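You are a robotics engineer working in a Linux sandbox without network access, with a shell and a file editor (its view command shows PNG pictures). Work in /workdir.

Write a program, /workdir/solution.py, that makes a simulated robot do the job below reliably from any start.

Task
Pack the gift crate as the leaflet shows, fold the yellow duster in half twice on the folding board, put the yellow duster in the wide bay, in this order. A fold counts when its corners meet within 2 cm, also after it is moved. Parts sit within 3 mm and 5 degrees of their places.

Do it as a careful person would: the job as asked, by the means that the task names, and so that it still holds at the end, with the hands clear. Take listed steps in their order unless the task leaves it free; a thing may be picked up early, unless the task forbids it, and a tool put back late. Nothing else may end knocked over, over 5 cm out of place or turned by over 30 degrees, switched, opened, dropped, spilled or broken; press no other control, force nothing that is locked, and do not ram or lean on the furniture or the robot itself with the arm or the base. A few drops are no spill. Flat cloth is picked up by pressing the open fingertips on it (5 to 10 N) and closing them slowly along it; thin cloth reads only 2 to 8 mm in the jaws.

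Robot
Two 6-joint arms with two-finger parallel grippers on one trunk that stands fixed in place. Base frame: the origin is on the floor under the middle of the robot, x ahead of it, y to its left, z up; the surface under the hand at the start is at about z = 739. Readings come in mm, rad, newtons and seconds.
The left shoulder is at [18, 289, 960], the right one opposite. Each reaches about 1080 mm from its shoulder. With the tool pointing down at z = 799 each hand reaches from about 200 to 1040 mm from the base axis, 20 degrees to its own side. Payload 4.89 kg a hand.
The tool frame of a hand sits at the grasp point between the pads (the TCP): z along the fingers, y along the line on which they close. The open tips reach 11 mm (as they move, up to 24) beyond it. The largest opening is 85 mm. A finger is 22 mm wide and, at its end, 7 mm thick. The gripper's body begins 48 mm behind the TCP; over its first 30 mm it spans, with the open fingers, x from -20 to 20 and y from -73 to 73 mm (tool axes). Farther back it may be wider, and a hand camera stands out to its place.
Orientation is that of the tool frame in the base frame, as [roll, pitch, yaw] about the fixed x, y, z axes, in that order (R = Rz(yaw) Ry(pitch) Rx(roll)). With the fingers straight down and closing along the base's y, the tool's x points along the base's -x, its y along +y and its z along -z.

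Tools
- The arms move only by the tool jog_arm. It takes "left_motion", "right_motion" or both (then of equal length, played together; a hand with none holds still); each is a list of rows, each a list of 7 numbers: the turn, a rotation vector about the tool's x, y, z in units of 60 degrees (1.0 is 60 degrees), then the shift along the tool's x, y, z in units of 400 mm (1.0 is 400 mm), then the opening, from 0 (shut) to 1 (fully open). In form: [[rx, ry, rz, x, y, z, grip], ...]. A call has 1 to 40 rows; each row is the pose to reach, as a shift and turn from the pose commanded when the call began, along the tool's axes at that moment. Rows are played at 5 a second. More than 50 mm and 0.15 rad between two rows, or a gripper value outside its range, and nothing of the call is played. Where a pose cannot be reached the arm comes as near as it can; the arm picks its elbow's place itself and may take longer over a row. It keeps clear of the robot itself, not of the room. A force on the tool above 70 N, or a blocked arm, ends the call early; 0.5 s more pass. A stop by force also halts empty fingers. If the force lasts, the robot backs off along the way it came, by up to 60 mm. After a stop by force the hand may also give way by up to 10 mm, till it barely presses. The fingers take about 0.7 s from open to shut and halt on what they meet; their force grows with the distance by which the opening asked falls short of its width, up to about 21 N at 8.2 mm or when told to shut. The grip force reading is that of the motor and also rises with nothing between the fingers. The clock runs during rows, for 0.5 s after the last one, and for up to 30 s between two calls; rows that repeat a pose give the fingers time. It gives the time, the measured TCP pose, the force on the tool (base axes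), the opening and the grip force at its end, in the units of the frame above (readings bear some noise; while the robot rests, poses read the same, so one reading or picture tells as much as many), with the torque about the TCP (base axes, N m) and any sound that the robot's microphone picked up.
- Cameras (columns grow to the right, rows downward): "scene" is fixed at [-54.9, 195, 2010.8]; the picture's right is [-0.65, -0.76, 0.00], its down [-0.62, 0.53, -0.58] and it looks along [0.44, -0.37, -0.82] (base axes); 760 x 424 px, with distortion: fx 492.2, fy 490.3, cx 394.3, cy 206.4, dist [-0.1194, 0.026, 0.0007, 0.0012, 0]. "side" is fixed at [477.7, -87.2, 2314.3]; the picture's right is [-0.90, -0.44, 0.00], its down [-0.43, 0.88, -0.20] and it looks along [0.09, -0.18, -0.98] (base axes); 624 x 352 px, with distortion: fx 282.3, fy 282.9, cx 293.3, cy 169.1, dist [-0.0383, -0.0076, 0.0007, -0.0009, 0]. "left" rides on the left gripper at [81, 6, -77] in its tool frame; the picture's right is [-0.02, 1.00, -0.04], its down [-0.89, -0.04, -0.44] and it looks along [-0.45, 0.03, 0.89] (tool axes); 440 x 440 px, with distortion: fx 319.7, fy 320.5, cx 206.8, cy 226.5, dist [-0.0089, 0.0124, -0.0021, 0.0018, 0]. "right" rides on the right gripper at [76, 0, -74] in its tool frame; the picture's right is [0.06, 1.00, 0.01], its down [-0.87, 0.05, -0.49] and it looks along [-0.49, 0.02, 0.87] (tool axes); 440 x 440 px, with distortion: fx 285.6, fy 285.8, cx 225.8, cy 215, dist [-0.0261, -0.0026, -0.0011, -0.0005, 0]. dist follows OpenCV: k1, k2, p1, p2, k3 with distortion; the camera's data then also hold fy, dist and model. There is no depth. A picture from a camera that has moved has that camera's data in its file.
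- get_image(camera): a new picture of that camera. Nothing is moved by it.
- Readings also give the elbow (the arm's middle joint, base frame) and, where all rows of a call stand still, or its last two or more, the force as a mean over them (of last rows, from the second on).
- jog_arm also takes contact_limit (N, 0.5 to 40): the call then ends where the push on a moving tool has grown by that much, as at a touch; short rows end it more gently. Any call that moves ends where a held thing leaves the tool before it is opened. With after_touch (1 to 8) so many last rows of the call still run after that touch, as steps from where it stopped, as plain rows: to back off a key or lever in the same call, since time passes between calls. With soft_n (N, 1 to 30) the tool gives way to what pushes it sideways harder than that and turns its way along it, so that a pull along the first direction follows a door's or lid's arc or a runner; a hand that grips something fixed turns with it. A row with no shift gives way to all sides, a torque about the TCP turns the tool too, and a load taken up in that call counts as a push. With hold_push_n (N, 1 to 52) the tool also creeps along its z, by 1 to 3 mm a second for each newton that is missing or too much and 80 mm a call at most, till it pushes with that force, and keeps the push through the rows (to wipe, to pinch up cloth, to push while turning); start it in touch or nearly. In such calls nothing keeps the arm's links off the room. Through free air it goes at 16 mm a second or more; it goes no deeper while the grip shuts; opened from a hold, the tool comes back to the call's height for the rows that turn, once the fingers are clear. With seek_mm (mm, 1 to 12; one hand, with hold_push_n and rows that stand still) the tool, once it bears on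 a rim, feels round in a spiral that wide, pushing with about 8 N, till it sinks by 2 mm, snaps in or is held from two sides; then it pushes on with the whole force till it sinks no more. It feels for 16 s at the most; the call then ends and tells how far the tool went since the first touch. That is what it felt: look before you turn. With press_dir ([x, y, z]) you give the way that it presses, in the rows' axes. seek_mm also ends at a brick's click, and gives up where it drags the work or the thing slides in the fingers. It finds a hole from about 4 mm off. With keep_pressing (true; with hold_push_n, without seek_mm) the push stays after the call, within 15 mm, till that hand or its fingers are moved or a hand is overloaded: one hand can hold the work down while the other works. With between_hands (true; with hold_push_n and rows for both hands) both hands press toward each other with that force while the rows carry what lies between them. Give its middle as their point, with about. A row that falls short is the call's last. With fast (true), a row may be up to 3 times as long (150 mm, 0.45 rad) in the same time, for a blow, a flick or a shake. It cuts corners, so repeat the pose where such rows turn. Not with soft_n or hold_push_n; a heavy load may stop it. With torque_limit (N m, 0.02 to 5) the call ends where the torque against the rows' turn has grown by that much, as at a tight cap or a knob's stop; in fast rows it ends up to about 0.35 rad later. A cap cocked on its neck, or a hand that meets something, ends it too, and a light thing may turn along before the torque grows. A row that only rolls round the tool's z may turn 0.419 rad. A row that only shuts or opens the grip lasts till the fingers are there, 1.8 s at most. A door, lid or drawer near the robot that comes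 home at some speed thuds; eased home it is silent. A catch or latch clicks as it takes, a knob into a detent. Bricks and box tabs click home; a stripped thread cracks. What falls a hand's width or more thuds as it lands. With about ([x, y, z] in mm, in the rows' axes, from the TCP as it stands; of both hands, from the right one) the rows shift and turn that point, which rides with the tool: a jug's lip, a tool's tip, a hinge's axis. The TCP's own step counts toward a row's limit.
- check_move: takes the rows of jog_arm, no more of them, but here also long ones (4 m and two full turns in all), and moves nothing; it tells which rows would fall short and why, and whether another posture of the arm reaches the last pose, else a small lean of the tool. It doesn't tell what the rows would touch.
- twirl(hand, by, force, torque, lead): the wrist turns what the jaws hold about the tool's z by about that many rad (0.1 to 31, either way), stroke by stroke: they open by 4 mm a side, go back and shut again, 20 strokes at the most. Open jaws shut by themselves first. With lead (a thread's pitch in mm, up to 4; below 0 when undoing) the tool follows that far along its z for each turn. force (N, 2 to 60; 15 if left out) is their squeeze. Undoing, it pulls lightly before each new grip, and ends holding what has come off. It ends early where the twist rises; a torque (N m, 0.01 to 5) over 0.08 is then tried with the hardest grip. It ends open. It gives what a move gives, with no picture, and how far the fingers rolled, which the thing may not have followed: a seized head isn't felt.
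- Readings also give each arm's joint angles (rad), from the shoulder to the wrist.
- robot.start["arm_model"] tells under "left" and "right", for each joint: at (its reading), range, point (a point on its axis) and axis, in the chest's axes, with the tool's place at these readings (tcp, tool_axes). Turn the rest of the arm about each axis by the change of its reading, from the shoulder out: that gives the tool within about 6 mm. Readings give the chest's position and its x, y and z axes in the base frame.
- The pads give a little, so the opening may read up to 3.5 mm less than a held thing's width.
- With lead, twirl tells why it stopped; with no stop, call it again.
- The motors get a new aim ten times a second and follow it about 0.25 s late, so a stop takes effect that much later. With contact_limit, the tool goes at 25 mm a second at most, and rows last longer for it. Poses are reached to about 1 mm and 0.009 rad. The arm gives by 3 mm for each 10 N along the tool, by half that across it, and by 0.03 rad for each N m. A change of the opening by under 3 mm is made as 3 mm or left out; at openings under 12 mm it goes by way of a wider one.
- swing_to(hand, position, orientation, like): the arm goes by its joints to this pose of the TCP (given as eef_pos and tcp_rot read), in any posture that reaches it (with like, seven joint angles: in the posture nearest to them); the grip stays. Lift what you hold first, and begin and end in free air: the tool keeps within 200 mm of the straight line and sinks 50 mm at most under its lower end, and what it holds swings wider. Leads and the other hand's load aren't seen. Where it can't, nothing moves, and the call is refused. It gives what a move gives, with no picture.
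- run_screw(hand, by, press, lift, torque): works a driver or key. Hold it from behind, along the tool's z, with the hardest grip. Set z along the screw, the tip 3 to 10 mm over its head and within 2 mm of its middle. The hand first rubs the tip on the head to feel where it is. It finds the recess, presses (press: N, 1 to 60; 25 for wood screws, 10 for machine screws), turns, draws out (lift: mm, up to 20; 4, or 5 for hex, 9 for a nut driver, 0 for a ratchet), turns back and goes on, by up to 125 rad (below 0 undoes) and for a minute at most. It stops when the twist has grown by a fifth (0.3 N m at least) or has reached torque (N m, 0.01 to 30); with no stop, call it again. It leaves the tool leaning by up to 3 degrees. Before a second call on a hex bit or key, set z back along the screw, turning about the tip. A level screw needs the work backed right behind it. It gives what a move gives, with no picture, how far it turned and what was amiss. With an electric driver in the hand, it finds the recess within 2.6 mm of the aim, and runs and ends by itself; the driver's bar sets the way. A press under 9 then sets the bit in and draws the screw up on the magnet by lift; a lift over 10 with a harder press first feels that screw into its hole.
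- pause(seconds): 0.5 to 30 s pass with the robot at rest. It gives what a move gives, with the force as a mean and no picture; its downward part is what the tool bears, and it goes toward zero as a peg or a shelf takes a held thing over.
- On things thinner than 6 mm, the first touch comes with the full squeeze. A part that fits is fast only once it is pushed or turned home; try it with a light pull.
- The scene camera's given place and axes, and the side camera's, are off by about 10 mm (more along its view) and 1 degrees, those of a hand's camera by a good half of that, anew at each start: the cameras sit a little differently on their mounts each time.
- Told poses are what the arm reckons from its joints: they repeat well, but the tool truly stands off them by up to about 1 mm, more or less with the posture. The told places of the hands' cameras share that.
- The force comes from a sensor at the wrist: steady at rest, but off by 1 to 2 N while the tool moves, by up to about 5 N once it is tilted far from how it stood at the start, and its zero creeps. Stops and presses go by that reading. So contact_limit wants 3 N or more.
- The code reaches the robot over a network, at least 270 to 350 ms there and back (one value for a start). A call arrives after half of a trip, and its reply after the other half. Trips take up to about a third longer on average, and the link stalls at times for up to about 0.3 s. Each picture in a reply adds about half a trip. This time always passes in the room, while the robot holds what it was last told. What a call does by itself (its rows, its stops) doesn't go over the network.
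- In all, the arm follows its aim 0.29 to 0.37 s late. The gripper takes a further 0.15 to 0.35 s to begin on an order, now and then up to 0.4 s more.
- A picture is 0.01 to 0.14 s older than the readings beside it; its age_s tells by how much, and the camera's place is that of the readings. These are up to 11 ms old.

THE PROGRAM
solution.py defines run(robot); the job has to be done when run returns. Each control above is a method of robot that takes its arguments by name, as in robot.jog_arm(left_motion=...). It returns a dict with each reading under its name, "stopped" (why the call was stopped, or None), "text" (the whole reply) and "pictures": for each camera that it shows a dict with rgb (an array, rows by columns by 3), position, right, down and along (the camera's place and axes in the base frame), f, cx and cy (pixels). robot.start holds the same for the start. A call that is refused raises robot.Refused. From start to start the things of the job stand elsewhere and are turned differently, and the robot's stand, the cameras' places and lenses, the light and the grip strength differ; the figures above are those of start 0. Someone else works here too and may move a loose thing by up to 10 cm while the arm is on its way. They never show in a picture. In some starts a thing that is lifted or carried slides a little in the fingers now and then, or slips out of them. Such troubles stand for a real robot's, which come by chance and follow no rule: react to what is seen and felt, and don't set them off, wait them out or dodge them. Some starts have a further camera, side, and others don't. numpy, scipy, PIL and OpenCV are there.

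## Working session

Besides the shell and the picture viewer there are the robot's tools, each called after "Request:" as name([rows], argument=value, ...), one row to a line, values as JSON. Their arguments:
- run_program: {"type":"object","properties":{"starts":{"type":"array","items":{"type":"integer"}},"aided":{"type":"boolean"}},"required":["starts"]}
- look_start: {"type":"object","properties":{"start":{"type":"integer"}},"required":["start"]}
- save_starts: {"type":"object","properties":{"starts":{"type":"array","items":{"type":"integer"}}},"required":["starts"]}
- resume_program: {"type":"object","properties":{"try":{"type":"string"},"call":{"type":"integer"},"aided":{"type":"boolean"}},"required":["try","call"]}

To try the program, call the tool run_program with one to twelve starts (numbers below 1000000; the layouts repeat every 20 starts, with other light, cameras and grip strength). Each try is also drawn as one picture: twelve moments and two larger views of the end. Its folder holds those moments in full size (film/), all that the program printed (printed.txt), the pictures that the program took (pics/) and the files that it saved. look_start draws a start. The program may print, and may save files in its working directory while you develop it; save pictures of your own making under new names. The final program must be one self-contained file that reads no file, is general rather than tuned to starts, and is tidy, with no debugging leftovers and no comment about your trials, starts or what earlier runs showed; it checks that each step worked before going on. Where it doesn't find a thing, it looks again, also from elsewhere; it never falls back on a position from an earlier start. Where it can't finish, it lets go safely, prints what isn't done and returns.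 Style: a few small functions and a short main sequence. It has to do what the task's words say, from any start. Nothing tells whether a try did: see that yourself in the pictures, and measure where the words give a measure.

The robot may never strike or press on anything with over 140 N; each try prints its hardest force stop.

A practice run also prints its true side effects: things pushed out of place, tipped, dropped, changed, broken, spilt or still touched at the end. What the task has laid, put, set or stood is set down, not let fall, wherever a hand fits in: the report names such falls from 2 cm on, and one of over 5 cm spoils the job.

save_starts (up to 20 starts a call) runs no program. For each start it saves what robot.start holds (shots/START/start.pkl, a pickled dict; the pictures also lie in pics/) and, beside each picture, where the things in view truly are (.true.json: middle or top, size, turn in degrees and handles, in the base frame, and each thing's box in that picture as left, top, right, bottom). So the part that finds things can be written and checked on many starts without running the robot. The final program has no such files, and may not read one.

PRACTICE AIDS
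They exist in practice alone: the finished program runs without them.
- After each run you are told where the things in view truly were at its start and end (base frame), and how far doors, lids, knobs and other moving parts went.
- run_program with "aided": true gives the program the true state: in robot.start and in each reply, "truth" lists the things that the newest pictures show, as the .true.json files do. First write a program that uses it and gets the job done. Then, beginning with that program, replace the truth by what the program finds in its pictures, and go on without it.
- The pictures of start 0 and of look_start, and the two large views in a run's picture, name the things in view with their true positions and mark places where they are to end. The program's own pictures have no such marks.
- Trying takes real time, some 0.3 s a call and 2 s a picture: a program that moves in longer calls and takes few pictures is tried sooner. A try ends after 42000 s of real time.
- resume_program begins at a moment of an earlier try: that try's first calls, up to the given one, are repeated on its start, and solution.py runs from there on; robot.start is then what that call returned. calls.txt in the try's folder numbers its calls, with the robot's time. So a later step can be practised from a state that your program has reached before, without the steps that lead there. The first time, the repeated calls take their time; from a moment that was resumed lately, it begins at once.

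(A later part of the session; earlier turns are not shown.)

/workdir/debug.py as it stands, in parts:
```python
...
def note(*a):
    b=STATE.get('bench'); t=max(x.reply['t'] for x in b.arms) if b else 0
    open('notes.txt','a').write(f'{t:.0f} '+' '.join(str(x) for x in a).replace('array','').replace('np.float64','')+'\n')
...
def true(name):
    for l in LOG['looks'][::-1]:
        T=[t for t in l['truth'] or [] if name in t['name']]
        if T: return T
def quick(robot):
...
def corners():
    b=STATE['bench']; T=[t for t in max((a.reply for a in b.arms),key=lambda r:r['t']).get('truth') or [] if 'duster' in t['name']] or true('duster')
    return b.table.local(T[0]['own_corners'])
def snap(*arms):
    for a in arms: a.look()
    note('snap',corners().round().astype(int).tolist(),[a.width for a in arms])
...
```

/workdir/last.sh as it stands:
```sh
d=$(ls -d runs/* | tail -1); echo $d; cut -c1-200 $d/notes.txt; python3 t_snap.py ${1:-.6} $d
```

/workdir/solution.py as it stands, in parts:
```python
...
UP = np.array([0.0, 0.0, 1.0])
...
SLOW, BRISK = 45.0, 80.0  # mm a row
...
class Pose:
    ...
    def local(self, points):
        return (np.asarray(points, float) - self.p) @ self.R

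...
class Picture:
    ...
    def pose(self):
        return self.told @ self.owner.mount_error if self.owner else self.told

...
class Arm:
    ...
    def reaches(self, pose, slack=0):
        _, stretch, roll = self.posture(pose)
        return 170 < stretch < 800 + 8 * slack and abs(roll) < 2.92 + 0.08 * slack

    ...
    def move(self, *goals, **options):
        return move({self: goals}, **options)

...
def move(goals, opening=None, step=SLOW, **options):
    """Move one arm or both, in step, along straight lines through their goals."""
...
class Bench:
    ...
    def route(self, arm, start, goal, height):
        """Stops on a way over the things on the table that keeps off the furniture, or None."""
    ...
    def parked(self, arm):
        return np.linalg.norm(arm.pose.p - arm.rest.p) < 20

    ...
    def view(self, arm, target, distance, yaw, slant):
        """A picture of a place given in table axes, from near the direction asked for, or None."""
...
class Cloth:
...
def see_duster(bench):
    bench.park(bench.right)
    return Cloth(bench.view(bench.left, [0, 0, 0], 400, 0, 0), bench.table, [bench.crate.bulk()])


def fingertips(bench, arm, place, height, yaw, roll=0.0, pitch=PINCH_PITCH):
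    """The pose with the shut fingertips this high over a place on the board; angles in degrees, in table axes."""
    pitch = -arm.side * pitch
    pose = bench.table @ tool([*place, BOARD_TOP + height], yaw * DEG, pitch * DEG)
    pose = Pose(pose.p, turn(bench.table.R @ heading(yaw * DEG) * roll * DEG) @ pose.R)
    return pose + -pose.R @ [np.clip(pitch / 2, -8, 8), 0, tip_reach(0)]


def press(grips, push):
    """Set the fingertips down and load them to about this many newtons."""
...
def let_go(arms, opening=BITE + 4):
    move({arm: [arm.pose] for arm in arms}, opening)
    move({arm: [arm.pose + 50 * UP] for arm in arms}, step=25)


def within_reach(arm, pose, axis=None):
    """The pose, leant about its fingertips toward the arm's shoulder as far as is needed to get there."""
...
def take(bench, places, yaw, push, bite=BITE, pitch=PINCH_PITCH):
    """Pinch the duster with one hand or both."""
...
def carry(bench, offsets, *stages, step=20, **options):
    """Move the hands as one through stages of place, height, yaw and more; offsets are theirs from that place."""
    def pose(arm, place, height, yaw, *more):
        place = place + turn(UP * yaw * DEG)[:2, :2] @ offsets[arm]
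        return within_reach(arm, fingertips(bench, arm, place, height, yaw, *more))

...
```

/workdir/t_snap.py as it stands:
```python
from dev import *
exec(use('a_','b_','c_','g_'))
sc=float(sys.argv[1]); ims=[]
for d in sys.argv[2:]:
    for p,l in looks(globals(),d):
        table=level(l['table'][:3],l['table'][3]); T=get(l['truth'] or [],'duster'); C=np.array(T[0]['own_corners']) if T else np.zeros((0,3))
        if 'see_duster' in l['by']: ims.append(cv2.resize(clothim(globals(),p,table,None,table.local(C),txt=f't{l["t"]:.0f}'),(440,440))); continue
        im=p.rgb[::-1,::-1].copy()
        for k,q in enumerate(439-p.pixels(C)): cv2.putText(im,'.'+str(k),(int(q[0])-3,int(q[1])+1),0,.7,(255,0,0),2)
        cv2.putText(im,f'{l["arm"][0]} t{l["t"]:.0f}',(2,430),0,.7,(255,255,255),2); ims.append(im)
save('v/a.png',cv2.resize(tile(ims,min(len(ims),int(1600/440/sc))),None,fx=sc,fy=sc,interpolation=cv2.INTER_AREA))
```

View /workdir/v/a.png

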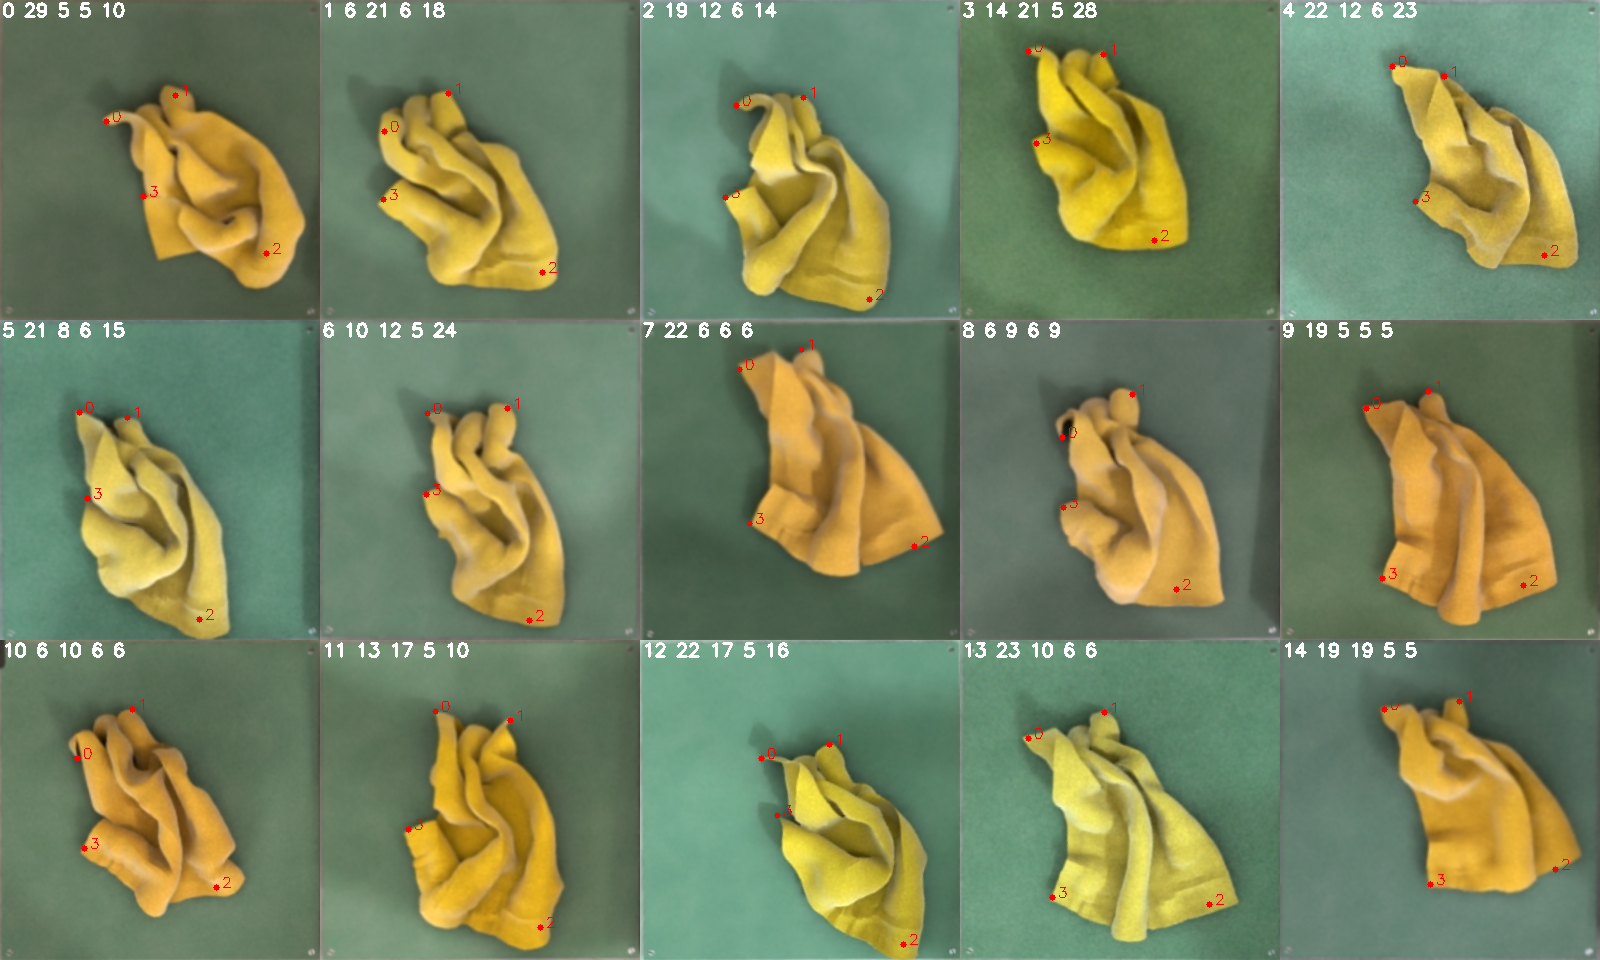

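```bash
cd /workdir
grep -n get_image runs/019_start13/calls.txt | head -30
cat > exlib.py <<'E'

def wipe(b,arm,start,end,push,yaw=0,opening=0,step=8):
    g=fingertips(b,arm,start,0,yaw); e=fingertips(b,arm,end,0,yaw)
    far=max((g,e),key=lambda p:np.linalg.norm(p.p-arm.base)); l=within_reach(arm,far+40*UP,-far.R[:,1])+-40*UP
    shift=e.p-g.p; g=l+(g.p-far.p)
    way=b.route(arm,arm.pose,g+40*UP,115 if b.parked(arm) else 30); arm.move(*way,opening=opening,step=BRISK+.01)
    press({arm:g},push); f0=arm.force.copy(); z=b.table.local(arm.pose.p-g.p+b.table.p)[2]
    if np.linalg.norm(shift)<1: return
    arm.move(arm.pose+shift,step=step); f1=arm.force.copy()
    arm.move(arm.pose+40*UP,step=20); note('wipe',arm.name,np.round(start),np.round(end),push,'z',round(z,1),f0,f1)
def show(b):
    c=see_duster(b); note('   ',true('duster')[0]['lies_open'],c.area//100,corners().round().astype(int).tolist()); return c
E
cat > ex10.py <<'E'

def run(robot):
    b=quick(robot); L,R=b.arms; s=STATE['s']; A=np.array
    c=show(b)
    if s==13:
        wipe(b,L,A([-160,-78]),A([-160,-5]),5); c=show(b)
        C=corners()[:,:2]; wipe(b,L,C[0]+[-18,0],A([100,112]),5); c=show(b)
        C=corners()[:,:2]; wipe(b,L,C[1]+[-14,12],A([100,-112]),5); c=show(b)
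        C=corners()[:,:2]; wipe(b,L,C[2]+[14,12],A([-125,-112]),5); c=show(b)
    else:
        wipe(b,R,A([-60,-60]),A([-60,-60]),10,30)
        wipe(b,L,A([20,80]),A([95,150]),4,-45); R.move(R.pose+50*UP); c=show(b)
        wipe(b,L,A([-125,-100]),A([-60,-50]),5,-45); c=show(b)
E
cat src/*.py debug.py exlib.py ex10.py > solution.py
```

```text
1:1 0.2 s get_image
5:5 6.4 s get_image
15:15 30.7 s get_image
25:25 50.9 s get_image
40:40 93.6 s get_image
50:50 113.2 s get_image
```

Request:
resume_program(try="019_start13", call=25, aided=true)

```text
start 13: the program ran to its end; ended at 113 s after 35 calls; force stops 0; side effects: none; picture: runs/020_start13/film.png
truly, at the start (base frame, mm): long pale divider middle [829.0, 63.0, 772.0], turned -77.0 degrees; short dark divider middle [761.0, 48.0, 772.0], turned -77.0 degrees; long pale divider middle [727.0, 40.0, 772.0], turned 103.0 degrees; short dark divider middle [795.0, 56.0, 772.0], turned -77.0 degrees; name board middle [863.0, 71.0, 772.0], turned 103.0 degrees; feed bottle middle [584.0, -3.0, 792.0], turned 75.0 degrees; twine spool middle [658.0, -40.0, 780.0], turned 153.0 degrees; oil bottle middle [597.0, -100.0, 792.0], turned 27.0 degrees; seedling pot middle [533.0, -33.0, 779.0], turned -76.0 degrees; wax jar middle [559.0, 80.0, 779.0], turned -110.0 degrees; seedling pot middle [660.0, 96.0, 779.0], turned 20.0 degrees; yellow duster middle [571.0, 527.0, 769.0], its own corners [[622.0, 634.0, 770.0], [665.0, 566.0, 757.0], [501.0, 420.0, 753.0], [473.0, 575.0, 753.0]], 37% lying open; wide bay top [562.0, 227.0, 753.0], turned -79.0 degrees; gift crate middle [621.0, 238.0, 771.0], turned -79.0 degrees
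truly, at the end (base frame, mm): long pale divider middle [829.0, 63.0, 772.0], turned -77.0 degrees; short dark divider middle [761.0, 48.0, 772.0], turned -77.0 degrees; long pale divider middle [727.0, 40.0, 772.0], turned 103.0 degrees; short dark divider middle [795.0, 56.0, 772.0], turned -77.0 degrees; name board middle [863.0, 71.0, 772.0], turned 103.0 degrees; feed bottle middle [584.0, -3.0, 792.0], turned 75.0 degrees; twine spool middle [658.0, -40.0, 780.0], turned 153.0 degrees; oil bottle middle [597.0, -100.0, 792.0], turned 27.0 degrees; seedling pot middle [533.0, -33.0, 779.0], turned -76.0 degrees; wax jar middle [559.0, 80.0, 779.0], turned -110.0 degrees; seedling pot middle [660.0, 96.0, 779.0], turned 20.0 degrees; yellow duster middle [558.0, 496.0, 756.0], its own corners [[617.0, 665.0, 753.0], [726.0, 444.0, 753.0], [479.0, 384.0, 753.0], [401.0, 550.0, 751.0]], 84% lying open; folding board top [583.0, 531.0, 752.0], turned -77.0 degrees; wide bay top [562.0, 227.0, 753.0], turned -79.0 degrees; gift crate middle [621.0, 238.0, 771.0], turned -79.0 degrees
```

```bash
cd /workdir && sh last.sh .72
```

```text
runs/020_start13
54     0.7 508 [[92, 27, 6], [81, -115, 6], [-166, -53, 6], [-126, 129, 6]]
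66 wipe left [-160  -78] [-160   -5] 5 z 3.3 [-0.6  0.3  5.5] [-0.6 -8.1 44.8]
68     0.6 433 [[93, 27, 6], [56, -122, 6], [-161, 13, 6], [-126, 129, 6]]
81 wipe left [75. 27.] [100 112] 5 z 2.4 [-0.9  0.   4.8] [ 0.4 -1.3  4.8]
83     0.76 553 [[114, 117, 6], [56, -122, 6], [-162, 11, 6], [-127, 146, 6]]
95 wipe left [  42. -110.] [ 100 -112] 5 z 2.8 [-1.8 -0.4  5.9] [-1.8 -0.5  5.1]
97     0.87 623 [[114, 127, 6], [114, -119, 6], [-138, -57, 6], [-129, 131, 6]]
110 wipe left [-124.  -45.] [-125 -112] 5 z 2.2 [ 0.1 -0.1  5.5] [-0.9  2.   6.8]
112     0.84 605 [[63, 123, 6], [120, -117, 6], [-134, -120, 6], [-173, 59, 4]]
```

View /workdir/v/a.png

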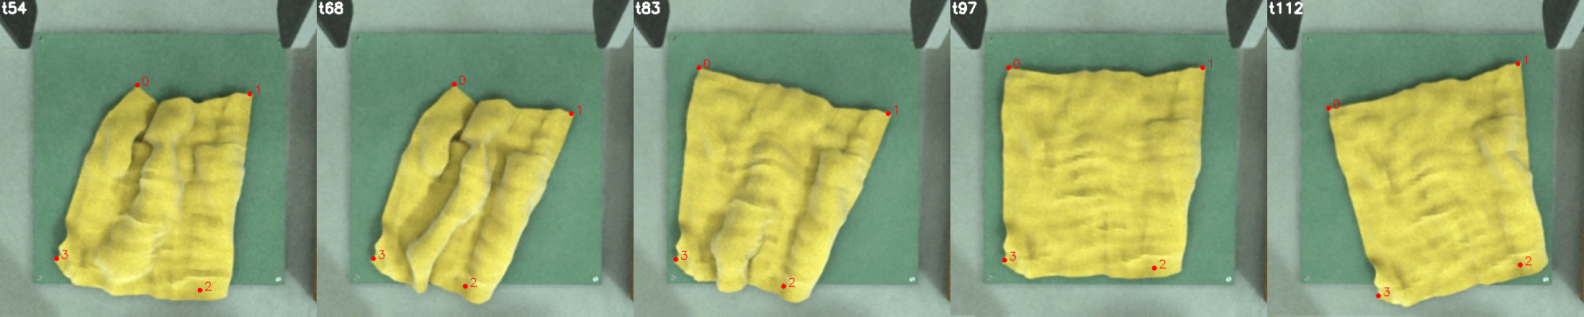

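```bash
cd /workdir; ls runs; grep -l -i "pitch" ex*.py; head -c 1500 runs/016*/notes.txt; head -c 2500 runs/017*/notes.txt
```

```text
002_start3
003_start3
004_start0
004_start1
004_start2
004_start9
005_start0
007_start10
007_start11
007_start3
007_start4
007_start5
007_start6
007_start7
007_start8
008_start10
008_start12
008_start13
008_start14
009_start12
010_start12
011_start12
012_start12
013_start12
014_start12
015_start0
015_start1
015_start10
015_start14
015_start2
015_start6
015_start7
015_start8
015_start9
016_start2
017_start2
018_start0
018_start1
018_start10
018_start13
018_start2
018_start7
019_start0
019_start1
019_start10
019_start13
019_start2
019_start7
020_start13
ex4.py
ex5.py
ex8.py
116 goal [-46.23 -10.88  13.  ] is [-46.06 -10.9   13.6 ] w 38.1 F [0.2 1.1 0.4] T [-0.17, 0.02, 0.01] 0.0 tilt [-0.06 -0.19]
118 goal [-46.23 -10.88   3.11] is [-46.49 -11.05   5.1 ] w 38.1 F [0.5 0.9 2. ] T [-0.11, 0.01, -0.01] 0.0 tilt [0.22 0.18]
120 goal [-46.49 -11.05   3.98] is [-46.17 -11.02   5.  ] w 38.1 F [0.6 2.  3.8] T [-0.11, 0.06, -0.01] 0.0 tilt [0.22 0.18]
121 goal [-46.17 -11.02   5.8 ] is [-46.39 -11.07   5.8 ] w 28.0 F [-4.8 -1.9 22.5] T [-0.33, 0.05, -0.01] 0.1 tilt [0.22 0.18]
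125 goal [-46.39 -11.07   6.32] is [-46.07 -10.96   6.1 ] w 22.1 F [-10.3  -7.4  47.3] T [-0.22, 0.07, -0.04] 0.1 tilt [0.19 0.14]
126 !! left stopped in row 1 (left hand): the force on the tool passed its limit at 95 N (the readings are from after the stop); the commanded pose is now the measured one [1.1  0.4  0.18] slide_fingers run
126 goal [-46.07 -10.96   6.42] is [-44.95 -10.84   6.6 ] w 13.7 F [ 0.3  1.2 -3.3] T [-0.19, 0.07, 0.01] 0.2 tilt [0.11 0.06]
128 goal [-44.95 -10.84   6.6 ] is [-44.98 -10.7    6.5 ] w 7.6 F [-3.9 -2.2 22.4] T [-0.21, 0.13, 0.0] 0.1 tilt [0.19 0.14]
130 goal [-44.98 -10.7    6.5 ] is [-45.25 -10.89   6.6 ] w 2.0 F [0.2 0.8 2.3] T [-0.1, -0.02, 0.02] 30.2 tilt [0.15 0.02]
131 goal [-46.23 -10.88  35.  ] is [-46.65 -11.27  34.9 ] w 2.0 F [ 0.4  0.8 -0.1] T [-0.12, 0.04, -0.01] 30.2 tilt [0.19 0.06]
133 goal [-46.23 -10.88  35.  ] is [-45.88 -10.5   34.7 ] w 38.1 F [0.1 0.7 0. ] T [-0.1, 0.01, -0.01] 0.0 tilt [0.14 0.1 ]
134 goal [-41.73   8.61  13.  139 [-47, -11] 0 -25 r 369 [10, 13, 13, 17, 17, 17, 17, '|', 19, 16, 17, 18, 18] 1.7
165 [-47, 20] 0 20 r 366 [5, 6, 9, 12, 12, 12, 12, '|', 15, 13, 13, 13, 4] 2.0
198 [-47, -40] 0 -14 r 367 [6, 9, 12, 15, 15, 15, 15, '|', 14, 2, 1, 1, 40] 1.7
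224 [-115, 60] 0 -25 r 308 [8, 12, 15, 18, 18, 18, 18, '|', 17, 19, 18, 17, 18] 2.0
257 [-115, 20] -90 -25 r 299 [2, 0, 33, 13, 11, 16, 15, '|', 15, 20, 47] 13.7
290 [-115, 60] 0 -38 r 313 [12, 15, 18, 20, 20, 20, 20, '|', 21, 22, 21, 21, 21] 2.0
316 [60, 50] 0 0 r 476 [4, 7, 7, 10, 10, 10, 10, '|', 7, 16, 5, 16, 6] 1.7
340 [10, -20] 0 0 r 424 [10, 20, 17, 8, 24, 28, 30, '|', 13, 12, 3, 23, 2] 1.7
```

```bash
cd /workdir && grep get_image runs/020_start13/calls.txt
cat > ex10.py <<'E'

def run(robot):
    b=quick(robot); L,R=b.arms; s=STATE['s']; A=np.array
    c=show(b)
    if s==13:
        p=A([-122,0.])
        take(b,{L:p},0,7,34,30)
        b.view(R,[-110,-20,50],300,50,55); snap(R)
        for st in ((p,50,0,0,30),(p,110,0,0,30),(p,150,0,0,30),(p+[0,30],90,0,0,30),(p+[0,75],40,0,0,30),(p+[0,100],4,0,0,30)):
            carry(b,{L:[0,0]},st); snap(R)
        let_go([L],30); snap(R); c=show(b)
        C=corners()[:,:2]; wipe(b,R,C[2]+[10,10],A([-115,-112]),5,45); c=show(b)
    else:
        for x in (-148,0):
          for pitch,op in ((22,0),(32,0),(42,0),(-25,0),(32,20)):
            g=fingertips(b,L,[x,150],0,15,0,pitch)
            if not L.reaches(g): continue
            L.move(*b.route(L,L.pose,g+40*UP,30),opening=op,step=BRISK+.01); press({L:g},5); F=[L.force[2]]; p0=L.pose
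            for d in ([0,-10],[0,-25],[15,-25],[30,-25],[30,-10],[30,0],[15,0],[0,0]):
                if L.move(p0+b.table.R@[*d,0],step=8): break
                F.append(L.force[2])
            L.move(L.pose+30*UP); note(x,pitch,op,round(np.linalg.norm((g.p-L.base)[:2])),np.round(F).astype(int).tolist())
E
cat src/*.py debug.py exlib.py ex10.py > solution.py
```

```text
1 0.2 s get_image
5 6.4 s get_image
15 30.7 s get_image
25 50.9 s get_image
26 51.4 s get_image
29 54.7 s get_image
36 68.1 s get_image
44 83.2 s get_image
52 97.7 s get_image
60 112.4 s get_image
```

Request:
resume_program(try="020_start13", call=52, aided=true)

```text
start 13: the program ran to its end; ended at 171 s after 43 calls; force stops 0; side effects: none; picture: runs/021_start13/film.png
truly, at the start (base frame, mm): long pale divider middle [829.0, 63.0, 772.0], turned -77.0 degrees; short dark divider middle [761.0, 48.0, 772.0], turned -77.0 degrees; long pale divider middle [727.0, 40.0, 772.0], turned 103.0 degrees; short dark divider middle [795.0, 56.0, 772.0], turned -77.0 degrees; name board middle [863.0, 71.0, 772.0], turned 103.0 degrees; feed bottle middle [584.0, -3.0, 792.0], turned 75.0 degrees; twine spool middle [658.0, -40.0, 780.0], turned 153.0 degrees; oil bottle middle [597.0, -100.0, 792.0], turned 27.0 degrees; seedling pot middle [533.0, -33.0, 779.0], turned -76.0 degrees; wax jar middle [559.0, 80.0, 779.0], turned -110.0 degrees; seedling pot middle [660.0, 96.0, 779.0], turned 20.0 degrees; yellow duster middle [571.0, 527.0, 769.0], its own corners [[622.0, 634.0, 770.0], [665.0, 566.0, 757.0], [501.0, 420.0, 753.0], [473.0, 575.0, 753.0]], 37% lying open; wide bay top [562.0, 227.0, 753.0], turned -79.0 degrees; gift crate middle [621.0, 238.0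, 771.0], turned -79.0 degrees
truly, at the end (base frame, mm): long pale divider middle [829.0, 63.0, 772.0], turned -77.0 degrees; short dark divider middle [761.0, 48.0, 772.0], turned -77.0 degrees; long pale divider middle [727.0, 40.0, 772.0], turned 103.0 degrees; short dark divider middle [795.0, 56.0, 772.0], turned -77.0 degrees; name board middle [863.0, 71.0, 772.0], turned 103.0 degrees; feed bottle middle [584.0, -3.0, 792.0], turned 75.0 degrees; twine spool middle [658.0, -40.0, 780.0], turned 153.0 degrees; oil bottle middle [597.0, -100.0, 792.0], turned 27.0 degrees; seedling pot middle [533.0, -33.0, 779.0], turned -76.0 degrees; wax jar middle [559.0, 80.0, 779.0], turned -110.0 degrees; seedling pot middle [660.0, 96.0, 779.0], turned 20.0 degrees; yellow duster middle [512.0, 460.0, 769.0], its own corners [[446.0, 380.0, 755.0], [506.0, 435.0, 753.0], [498.0, 378.0, 760.0], [521.0, 407.0, 764.0]], 22% lying open; folding board top [583.0, 531.0, 752.0], turned -77.0 degrees; wide bay top [562.0, 227.0, 753.0], turned -79.0 degrees; gift crate middle [621.0, 238.0, 771.0], turned -79.0 degrees
```

```bash
cd /workdir && sh last.sh .6
```

```text
runs/021_start13
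101     0.87 623 [[114, 127, 6], [114, -119, 6], [-138, -57, 6], [-129, 131, 6]]
117 take 7 [(-122, 0, 2.0)]
122 snap [[-215, 33, 57], [-191, -36, 55], [-238, 11, 177], [-236, 8, 186]] [85.1]
127 snap [[-220, 58, -5], [-157, -38, 6], [-209, -24, 3], [-171, -35, 12]] [85.1]
129 snap [[-220, 59, -5], [-156, -37, 6], [-186, 7, 16], [-164, -26, 14]] [85.1]
131 snap [[-220, 57, -7], [-153, -36, 7], [-177, 16, 52], [-154, -8, 44]] [85.1]
133 snap [[-221, 51, -5], [-153, -36, 6], [-185, 12, 14], [-159, -26, 11]] [85.1]
135 snap [[-224, 50, -5], [-149, -34, 6], [-200, 3, 15], [-158, -16, 18]] [85.1]
137 snap [[-225, 48, -6], [-133, -39, 6], [-198, 12, 19], [-156, 2, 25]] [85.1]
141 snap [[-225, 47, -6], [-133, -38, 7], [-199, 6, 15], [-156, -1, 22]] [85.1]
147     0.26 161 [[-225, 47, -6], [-133, -38, 7], [-199, 6, 15], [-156, -1, 22]]
165 wipe right [-189.   16.] [-115 -112] 5 z -0.9 [0.  1.  3.5] [-1.4  1.7  9. ]
171     0.22 149 [[-167, -116, 8], [-97, -76, 6], [-117, -130, 13], [-88, -107, 17]]
```

View /workdir/v/a.png

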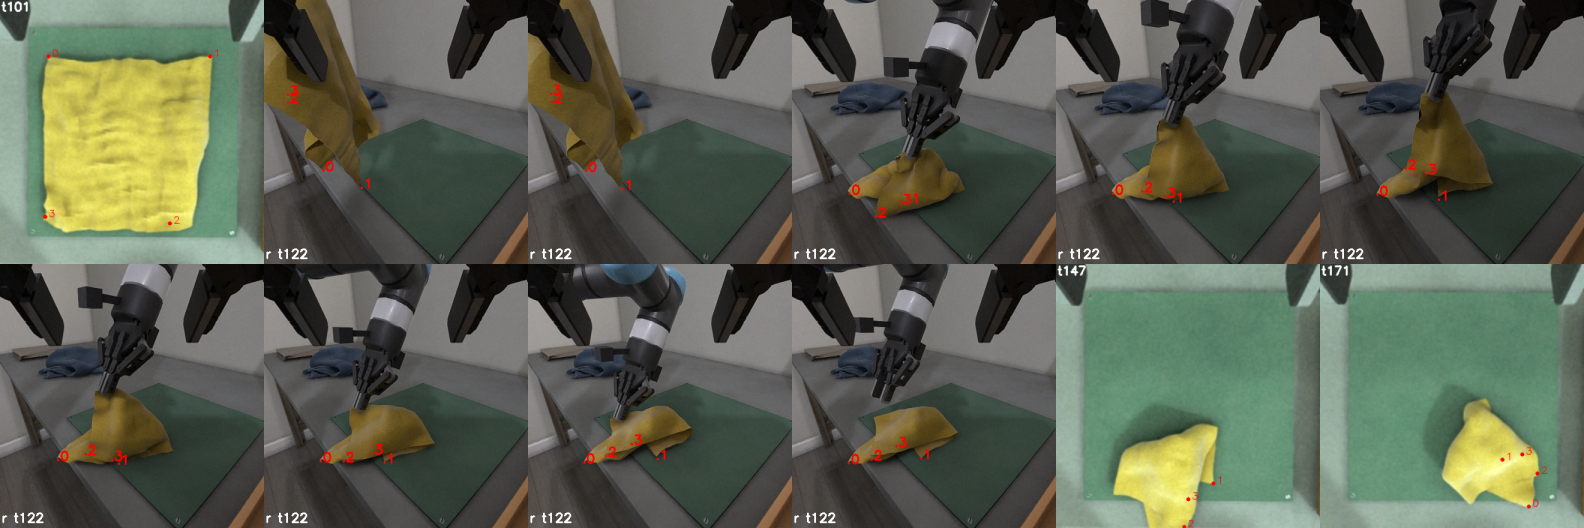

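Request:
run_program(starts=[2], aided=true)

```text
start 2: the program ran to its end; ended at 187 s after 117 calls; force stops 0; side effects: none; picture: runs/022_start2/film.png
truly, at the start (base frame, mm): long pale divider middle [713.0, 52.0, 764.0], turned -77.0 degrees; short dark divider middle [648.0, 41.0, 764.0], turned -76.0 degrees; long pale divider middle [746.0, 60.0, 764.0], turned -77.0 degrees; short dark divider middle [683.0, 36.0, 764.0], turned -77.0 degrees; name board middle [614.0, 38.0, 764.0], turned -74.0 degrees; feed bottle middle [501.0, 56.0, 783.0], turned -84.0 degrees; twine spool middle [497.0, -128.0, 771.0], turned -44.0 degrees; oil bottle middle [430.0, 38.0, 783.0], turned 61.0 degrees; seedling pot middle [576.0, -70.0, 771.0], turned -84.0 degrees; wax jar middle [527.0, -1.0, 770.0], turned 102.0 degrees; seedling pot middle [448.0, -63.0, 771.0], turned -60.0 degrees; yellow duster middle [439.0, 507.0, 761.0], its own corners [[501.0, 590.0, 759.0], [524.0, 527.0, 752.0], [342.0, 417.0, 746.0], [409.0, 580.0, 754.0]], 34% lying open; folding board top [462.0, 516.0, 745.0], turned -77.0 degrees; wide bay top [468.0, 241.0, 746.0], turned -83.0 degrees; gift crate middle [524.0, 248.0, 763.0], turned -83.0 degrees; wooden pot middle [888.0, -220.0, 1208.0], turned -74.0 degrees
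truly, at the end (base frame, mm): long pale divider middle [713.0, 52.0, 764.0], turned -77.0 degrees; short dark divider middle [648.0, 41.0, 764.0], turned -76.0 degrees; long pale divider middle [746.0, 60.0, 764.0], turned -77.0 degrees; short dark divider middle [683.0, 36.0, 764.0], turned -77.0 degrees; name board middle [614.0, 38.0, 764.0], turned -74.0 degrees; feed bottle middle [501.0, 56.0, 783.0], turned -84.0 degrees; twine spool middle [497.0, -128.0, 771.0], turned -44.0 degrees; oil bottle middle [430.0, 38.0, 783.0], turned 61.0 degrees; seedling pot middle [576.0, -70.0, 771.0], turned -84.0 degrees; wax jar middle [527.0, -1.0, 770.0], turned 102.0 degrees; seedling pot middle [448.0, -63.0, 771.0], turned -60.0 degrees; yellow duster middle [439.0, 507.0, 761.0], its own corners [[501.0, 590.0, 759.0], [524.0, 527.0, 752.0], [342.0, 417.0, 746.0], [409.0, 580.0, 754.0]], 34% lying open; folding board top [462.0, 516.0, 745.0], turned -77.0 degrees; wide bay top [468.0, 241.0, 746.0], turned -83.0 degrees; blue work shorts middle [373.0, 1028.0, 767.0], its own corners (two of the hem, then the upper outer ends) [[434.0, 999.0, 741.0], [390.0, 1098.0, 741.0], [389.0, 1093.0, 780.0], [442.0, 1056.0, 742.0]], the middle of its top edge [352.0, 1114.0, 771.0], 25% lying open; gift crate middle [524.0, 248.0, 763.0], turned -83.0 degrees
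```

```bash
cd /workdir && cat runs/022*/notes.txt | cut -c1-200
```

```text
6     0.34 244 [[55, 63, 19], [63, -3, 12], [-139, -69, 6], [-37, 74, 14]]
28 -148 22 0 308 [8, 6, 3, 9, 4, 7, 7, 4, 3]
48 -148 32 0 312 [5, 4, 4, 8, 8, 8, 8, 6, 9]
67 -148 42 0 316 [7, 7, 10, 11, 8, 11, 10, 10, 10]
89 -148 32 20 312 [5, 4, 3, 5, 5, 5, 4, 4, 3]
109 0 22 0 442 [4, 3, 4, 4, 4, 7, 6, 6, 6]
127 0 32 0 447 [7, 6, 6, 7, 7, 6, 4, 4, 4]
147 0 42 0 451 [4, 4, 3, 4, 4, 4, 4, 4, 4]
167 0 -25 0 438 [3, 3, 2, 6, 7, 8, 7, 6, 7]
187 0 32 20 447 [7, 6, 8, 11, 11, 10, 10, 9, 8]
```

```bash
cd /workdir
cat > ex10.py <<'E'

def run(robot):
    b=quick(robot); L,R=b.arms; s=STATE['s']; A=np.array
    b.view(R,[-110,-50,30],300,25,62); snap(R)
    p=A([-122,-22.])
    take(b,{L:p},0,7,34,25)
    for st in ((p,25,0,0,25),(p,60,0,0,25),(p+[0,-15],100,0,0,25),(p+[0,25],60,0,0,25),(p+[0,55],25,0,0,25),(p+[0,70],4,0,0,25)):
        carry(b,{L:[0,0]},st); snap(R)
    let_go([L],30); snap(R); c=show(b)
    C=corners()[:,:2]; wipe(b,R,C[2]+[10,10],A([-115,-112]),5,45); c=show(b)
E
cat src/*.py debug.py exlib.py ex10.py > solution.py
```

```text
(no output)
```

Request:
resume_program(try="020_start13", call=52, aided=true)

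```text
start 13: the program ran to its end; ended at 161 s after 38 calls; force stops 0; side effects: none; picture: runs/023_start13/film.png
truly, at the start (base frame, mm): long pale divider middle [829.0, 63.0, 772.0], turned -77.0 degrees; short dark divider middle [761.0, 48.0, 772.0], turned -77.0 degrees; long pale divider middle [727.0, 40.0, 772.0], turned 103.0 degrees; short dark divider middle [795.0, 56.0, 772.0], turned -77.0 degrees; name board middle [863.0, 71.0, 772.0], turned 103.0 degrees; feed bottle middle [584.0, -3.0, 792.0], turned 75.0 degrees; twine spool middle [658.0, -40.0, 780.0], turned 153.0 degrees; oil bottle middle [597.0, -100.0, 792.0], turned 27.0 degrees; seedling pot middle [533.0, -33.0, 779.0], turned -76.0 degrees; wax jar middle [559.0, 80.0, 779.0], turned -110.0 degrees; seedling pot middle [660.0, 96.0, 779.0], turned 20.0 degrees; yellow duster middle [571.0, 527.0, 769.0], its own corners [[622.0, 634.0, 770.0], [665.0, 566.0, 757.0], [501.0, 420.0, 753.0], [473.0, 575.0, 753.0]], 37% lying open; wide bay top [562.0, 227.0, 753.0], turned -79.0 degrees; gift crate middle [621.0, 238.0, 771.0], turned -79.0 degrees
truly, at the end (base frame, mm): long pale divider middle [829.0, 63.0, 772.0], turned -77.0 degrees; short dark divider middle [761.0, 48.0, 772.0], turned -77.0 degrees; long pale divider middle [727.0, 40.0, 772.0], turned 103.0 degrees; short dark divider middle [795.0, 56.0, 772.0], turned -77.0 degrees; name board middle [863.0, 71.0, 772.0], turned 103.0 degrees; feed bottle middle [584.0, -3.0, 792.0], turned 75.0 degrees; twine spool middle [658.0, -40.0, 780.0], turned 153.0 degrees; oil bottle middle [597.0, -100.0, 792.0], turned 27.0 degrees; seedling pot middle [533.0, -33.0, 779.0], turned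 -76.0 degrees; wax jar middle [559.0, 80.0, 779.0], turned -110.0 degrees; seedling pot middle [660.0, 96.0, 779.0], turned 20.0 degrees; yellow duster middle [564.0, 476.0, 760.0], its own corners [[552.0, 638.0, 753.0], [715.0, 446.0, 753.0], [478.0, 384.0, 753.0], [501.0, 390.0, 755.0]], 57% lying open; folding board top [583.0, 531.0, 752.0], turned -77.0 degrees; wide bay top [562.0, 227.0, 753.0], turned -79.0 degrees; gift crate middle [621.0, 238.0, 771.0], turned -79.0 degrees
```

```bash
cd /workdir && sh last.sh .6
```

```text
runs/023_start13
103 !! right None [  0.37 -10.93   1.63] move travel
103 snap [[114, 127, 6], [114, -119, 6], [-138, -57, 6], [-129, 131, 6]] [85.1]
119 take 7 [(-122, -22, 1.5)]
120 snap [[100, 130, 6], [109, -121, 6], [-141, -47, 6], [-146, 84, 6]] [85.1]
122 snap [[92, 127, 6], [98, -123, 6], [-138, -27, 6], [-155, 75, 6]] [85.1]
124 snap [[52, 117, 6], [75, -126, 6], [-151, -23, 20], [-169, 2, 6]] [85.1]
126 snap [[52, 118, 6], [70, -128, 6], [-159, -22, 6], [-162, -1, 6]] [85.1]
128 snap [[52, 118, 6], [59, -132, 6], [-160, -5, 6], [-163, 1, 6]] [85.1]
130 !! left None [ 0.93 -5.36  7.45] carry run
130 snap [[53, 118, 6], [48, -130, 6], [-170, 5, 1], [-162, 0, 6]] [85.1]
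134 snap [[53, 118, 6], [50, -131, 6], [-171, -4, 1], [-163, -7, 8]] [85.1]
140     0.58 413 [[53, 118, 6], [50, -131, 6], [-171, -4, 1], [-163, -7, 8]]
155 wipe right [-161.    6.] [-115 -112] 5 z 2.3 [-0.7 -1.6  4.5] [-1.3  2.3  5.5]
160     0.57 406 [[-6, 111, 6], [109, -113, 6], [-135, -120, 6], [-112, -119, 8]]
```

View /workdir/v/a.png

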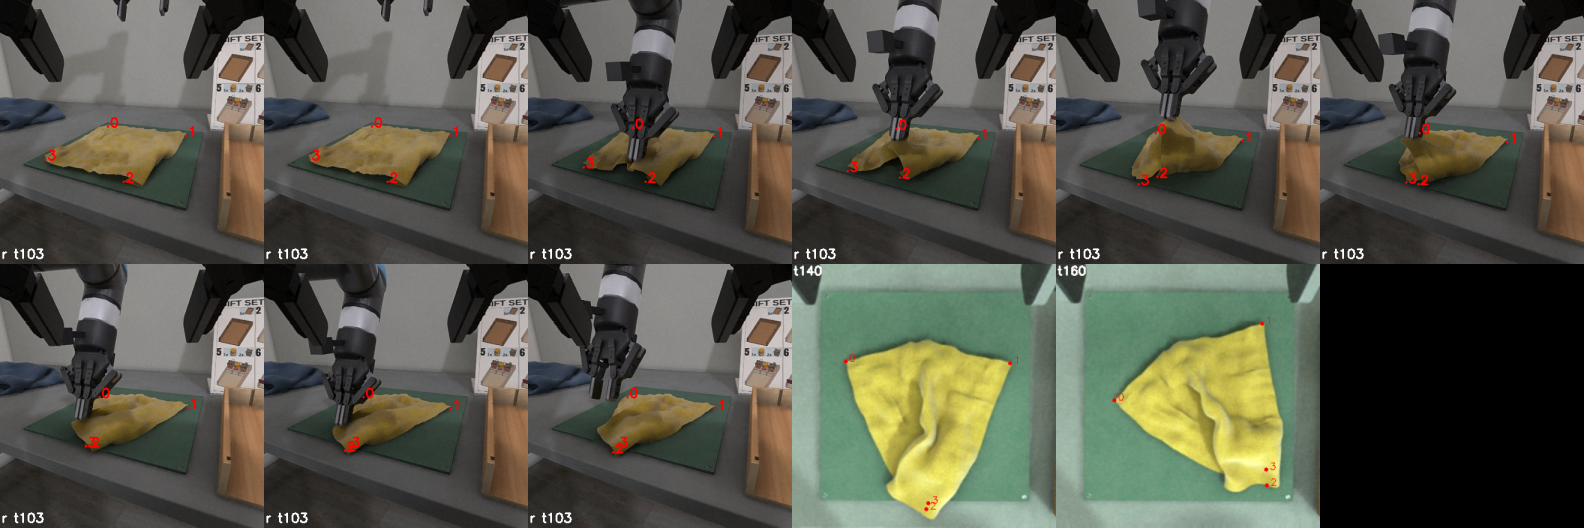

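```bash
cd /workdir && cat > ex10.py <<'E'

def run(robot):
    b=quick(robot); L,R=b.arms; s=STATE['s']; A=np.array
    b.view(R,[-90,-50,30],330,35,62)
    p=A([-97,-45.]); d=A([.707,.707]); y=-45
    take(b,{L:p},y,7,34,22)
    for st in ((p,40,y),(p-20*d,95,y),(p+20*d,60,y),(p+50*d,30,y),(p+70*d,10,y)):
        carry(b,{L:[0,0]},st); snap(R)
    let_go([L],30); snap(R); c=show(b)
    for k in (2,3,1):
        C=corners()[:,:2]; o=A([[1,1],[1,-1],[-1,-1],[-1,1]])[k]; wipe(b,L,C[k]-12*o,113*o,5); c=show(b)
E
cat src/*.py debug.py exlib.py ex10.py > solution.py
```

```text
(no output)
```

Request:
resume_program(try="020_start13", call=52, aided=true)

```text
start 13: the program ran to its end; ended at 188 s after 55 calls; force stops 0; side effects: none; picture: runs/024_start13/film.png
truly, at the start (base frame, mm): long pale divider middle [829.0, 63.0, 772.0], turned -77.0 degrees; short dark divider middle [761.0, 48.0, 772.0], turned -77.0 degrees; long pale divider middle [727.0, 40.0, 772.0], turned 103.0 degrees; short dark divider middle [795.0, 56.0, 772.0], turned -77.0 degrees; name board middle [863.0, 71.0, 772.0], turned 103.0 degrees; feed bottle middle [584.0, -3.0, 792.0], turned 75.0 degrees; twine spool middle [658.0, -40.0, 780.0], turned 153.0 degrees; oil bottle middle [597.0, -100.0, 792.0], turned 27.0 degrees; seedling pot middle [533.0, -33.0, 779.0], turned -76.0 degrees; wax jar middle [559.0, 80.0, 779.0], turned -110.0 degrees; seedling pot middle [660.0, 96.0, 779.0], turned 20.0 degrees; yellow duster middle [571.0, 527.0, 769.0], its own corners [[622.0, 634.0, 770.0], [665.0, 566.0, 757.0], [501.0, 420.0, 753.0], [473.0, 575.0, 753.0]], 37% lying open; wide bay top [562.0, 227.0, 753.0], turned -79.0 degrees; gift crate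 middle [621.0, 238.0, 771.0], turned -79.0 degrees
truly, at the end (base frame, mm): long pale divider middle [829.0, 63.0, 772.0], turned -77.0 degrees; short dark divider middle [761.0, 48.0, 772.0], turned -77.0 degrees; long pale divider middle [727.0, 40.0, 772.0], turned 103.0 degrees; short dark divider middle [795.0, 56.0, 772.0], turned -77.0 degrees; name board middle [863.0, 71.0, 772.0], turned 103.0 degrees; feed bottle middle [584.0, -3.0, 792.0], turned 75.0 degrees; twine spool middle [658.0, -40.0, 780.0], turned 153.0 degrees; oil bottle middle [597.0, -100.0, 792.0], turned 27.0 degrees; seedling pot middle [533.0, -33.0, 779.0], turned -76.0 degrees; wax jar middle [559.0, 80.0, 779.0], turned -110.0 degrees; seedling pot middle [660.0, 96.0, 779.0], turned 20.0 degrees; yellow duster middle [564.0, 498.0, 755.0], its own corners [[624.0, 666.0, 753.0], [733.0, 439.0, 753.0], [487.0, 385.0, 753.0], [406.0, 558.0, 754.0]], 85% lying open; folding board top [583.0, 531.0, 752.0], turned -77.0 degrees; wide bay top [562.0, 227.0, 753.0], turned -79.0 degrees; gift crate middle [621.0, 238.0, 771.0], turned -79.0 degrees
```

```bash
cd /workdir && sh last.sh .72
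```

```text
runs/024_start13
116 take 7 [(-97, -45, 0.0)]
117 snap [[101, 120, 6], [100, -124, 6], [-142, -62, 6], [-140, 119, 6]] [85.1]
119 snap [[101, 120, 6], [100, -124, 6], [-142, -62, 6], [-140, 119, 6]] [85.1]
121 snap [[101, 120, 6], [100, -124, 6], [-142, -62, 6], [-140, 119, 6]] [85.1]
123 snap [[101, 120, 6], [100, -124, 6], [-142, -62, 6], [-140, 119, 6]] [85.1]
125 snap [[101, 120, 6], [100, -124, 6], [-142, -62, 6], [-140, 119, 6]] [85.1]
128 snap [[101, 120, 6], [100, -124, 6], [-142, -62, 6], [-140, 119, 6]] [85.1]
134     0.84 604 [[101, 120, 6], [100, -124, 6], [-142, -62, 6], [-140, 119, 6]]
148 wipe left [-130.  -50.] [-113 -113] 5 z 2.6 [ 0.9 -0.5  2.9] [0.1 0.9 2.1]
150     0.83 597 [[68, 122, 6], [121, -122, 6], [-123, -124, 6], [-168, 56, 6]]
170 wipe left [-156.   44.] [-113  113] 5 z 3.1 [ 0.1  0.  -0.2] [ 0.4 -0.3 -0.8]
172     0.83 601 [[69, 123, 6], [121, -122, 6], [-127, -122, 6], [-166, 66, 7]]
185 wipe left [ 109. -110.] [ 113 -113] 5 z 2.7 [ 0.4 -0.8  5.3] [-1.7 -0.1  4.6]
187     0.85 612 [[70, 122, 6], [125, -123, 6], [-126, -121, 6], [-166, 66, 7]]
```

View /workdir/v/a.png

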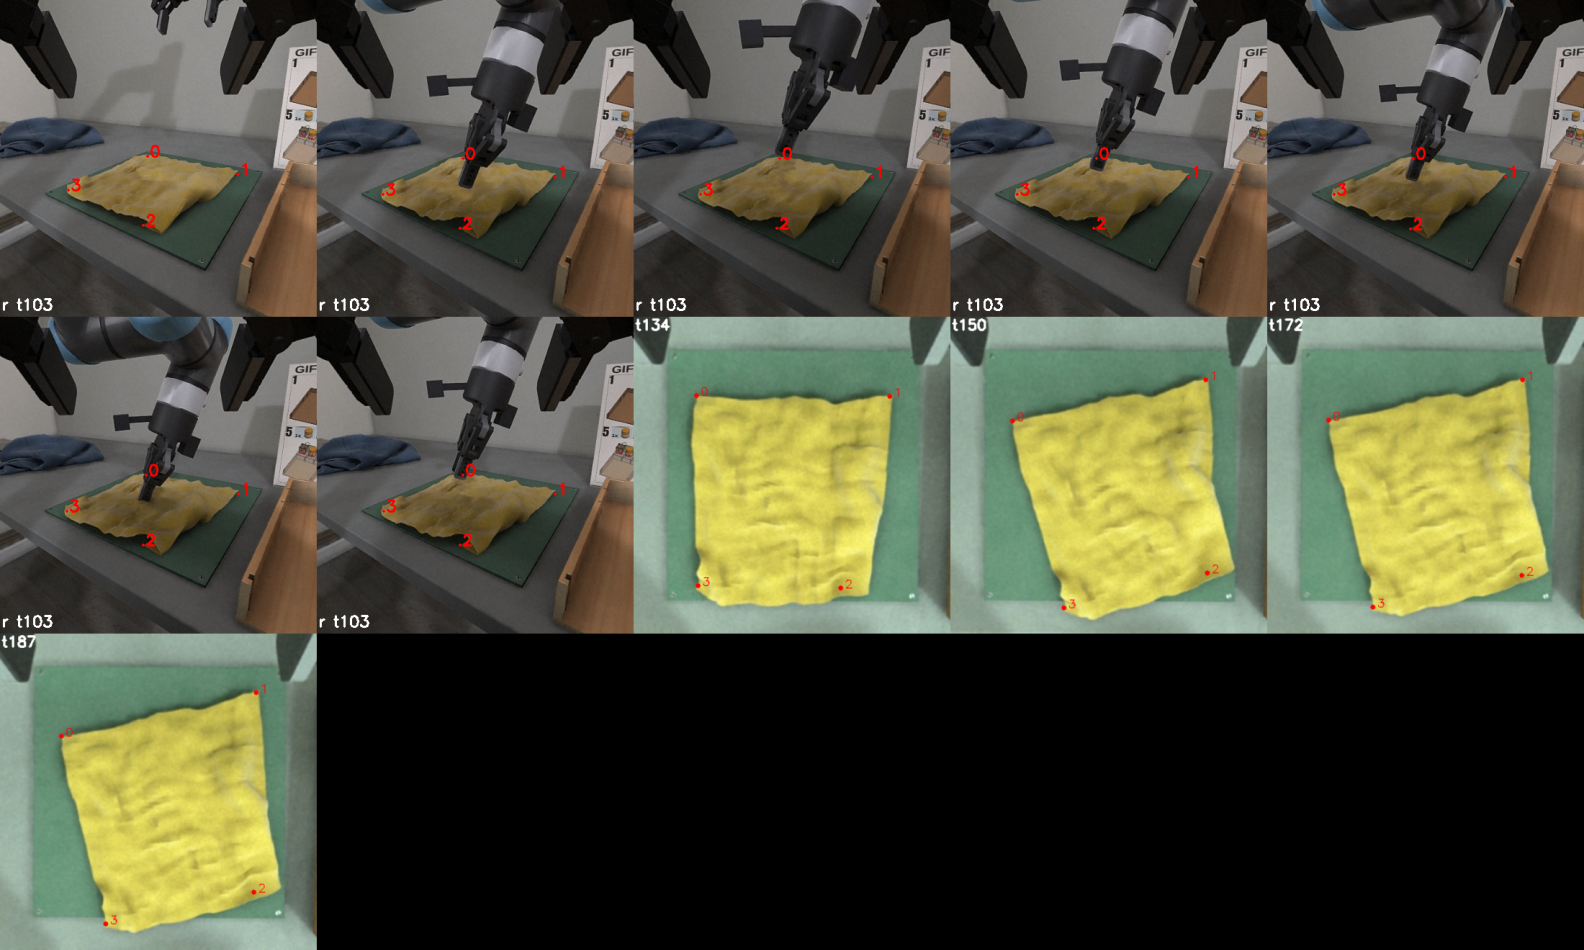

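```bash
cd /workdir && cat > ex10.py <<'E'

def run(robot):
    b=quick(robot); L,R=b.arms; s=STATE['s']; A=np.array
    b.view(R,[-90,-50,30],330,35,62)
    p=A([-92,-40.]); d=A([.707,.707]); y=-45
    for f,w in ((10,44),(15,50)):
        if take(b,{L:p},y,f,w,22): break
    for st in ((p,40,y),(p-20*d,95,y),(p+20*d,60,y),(p+50*d,30,y),(p+70*d,10,y)):
        carry(b,{L:[0,0]},st); snap(R)
    let_go([L],30); c=show(b)
    for k in (2,3,1):
        C=corners()[:,:2]; o=A([[1,1],[1,-1],[-1,-1],[-1,1]])[k]; wipe(b,L,np.clip(C[k]-12*o,-145,145),113*o-[10,0],5); c=show(b)
E
cat src/*.py debug.py exlib.py ex10.py > solution.py
```

```text
(no output)
```

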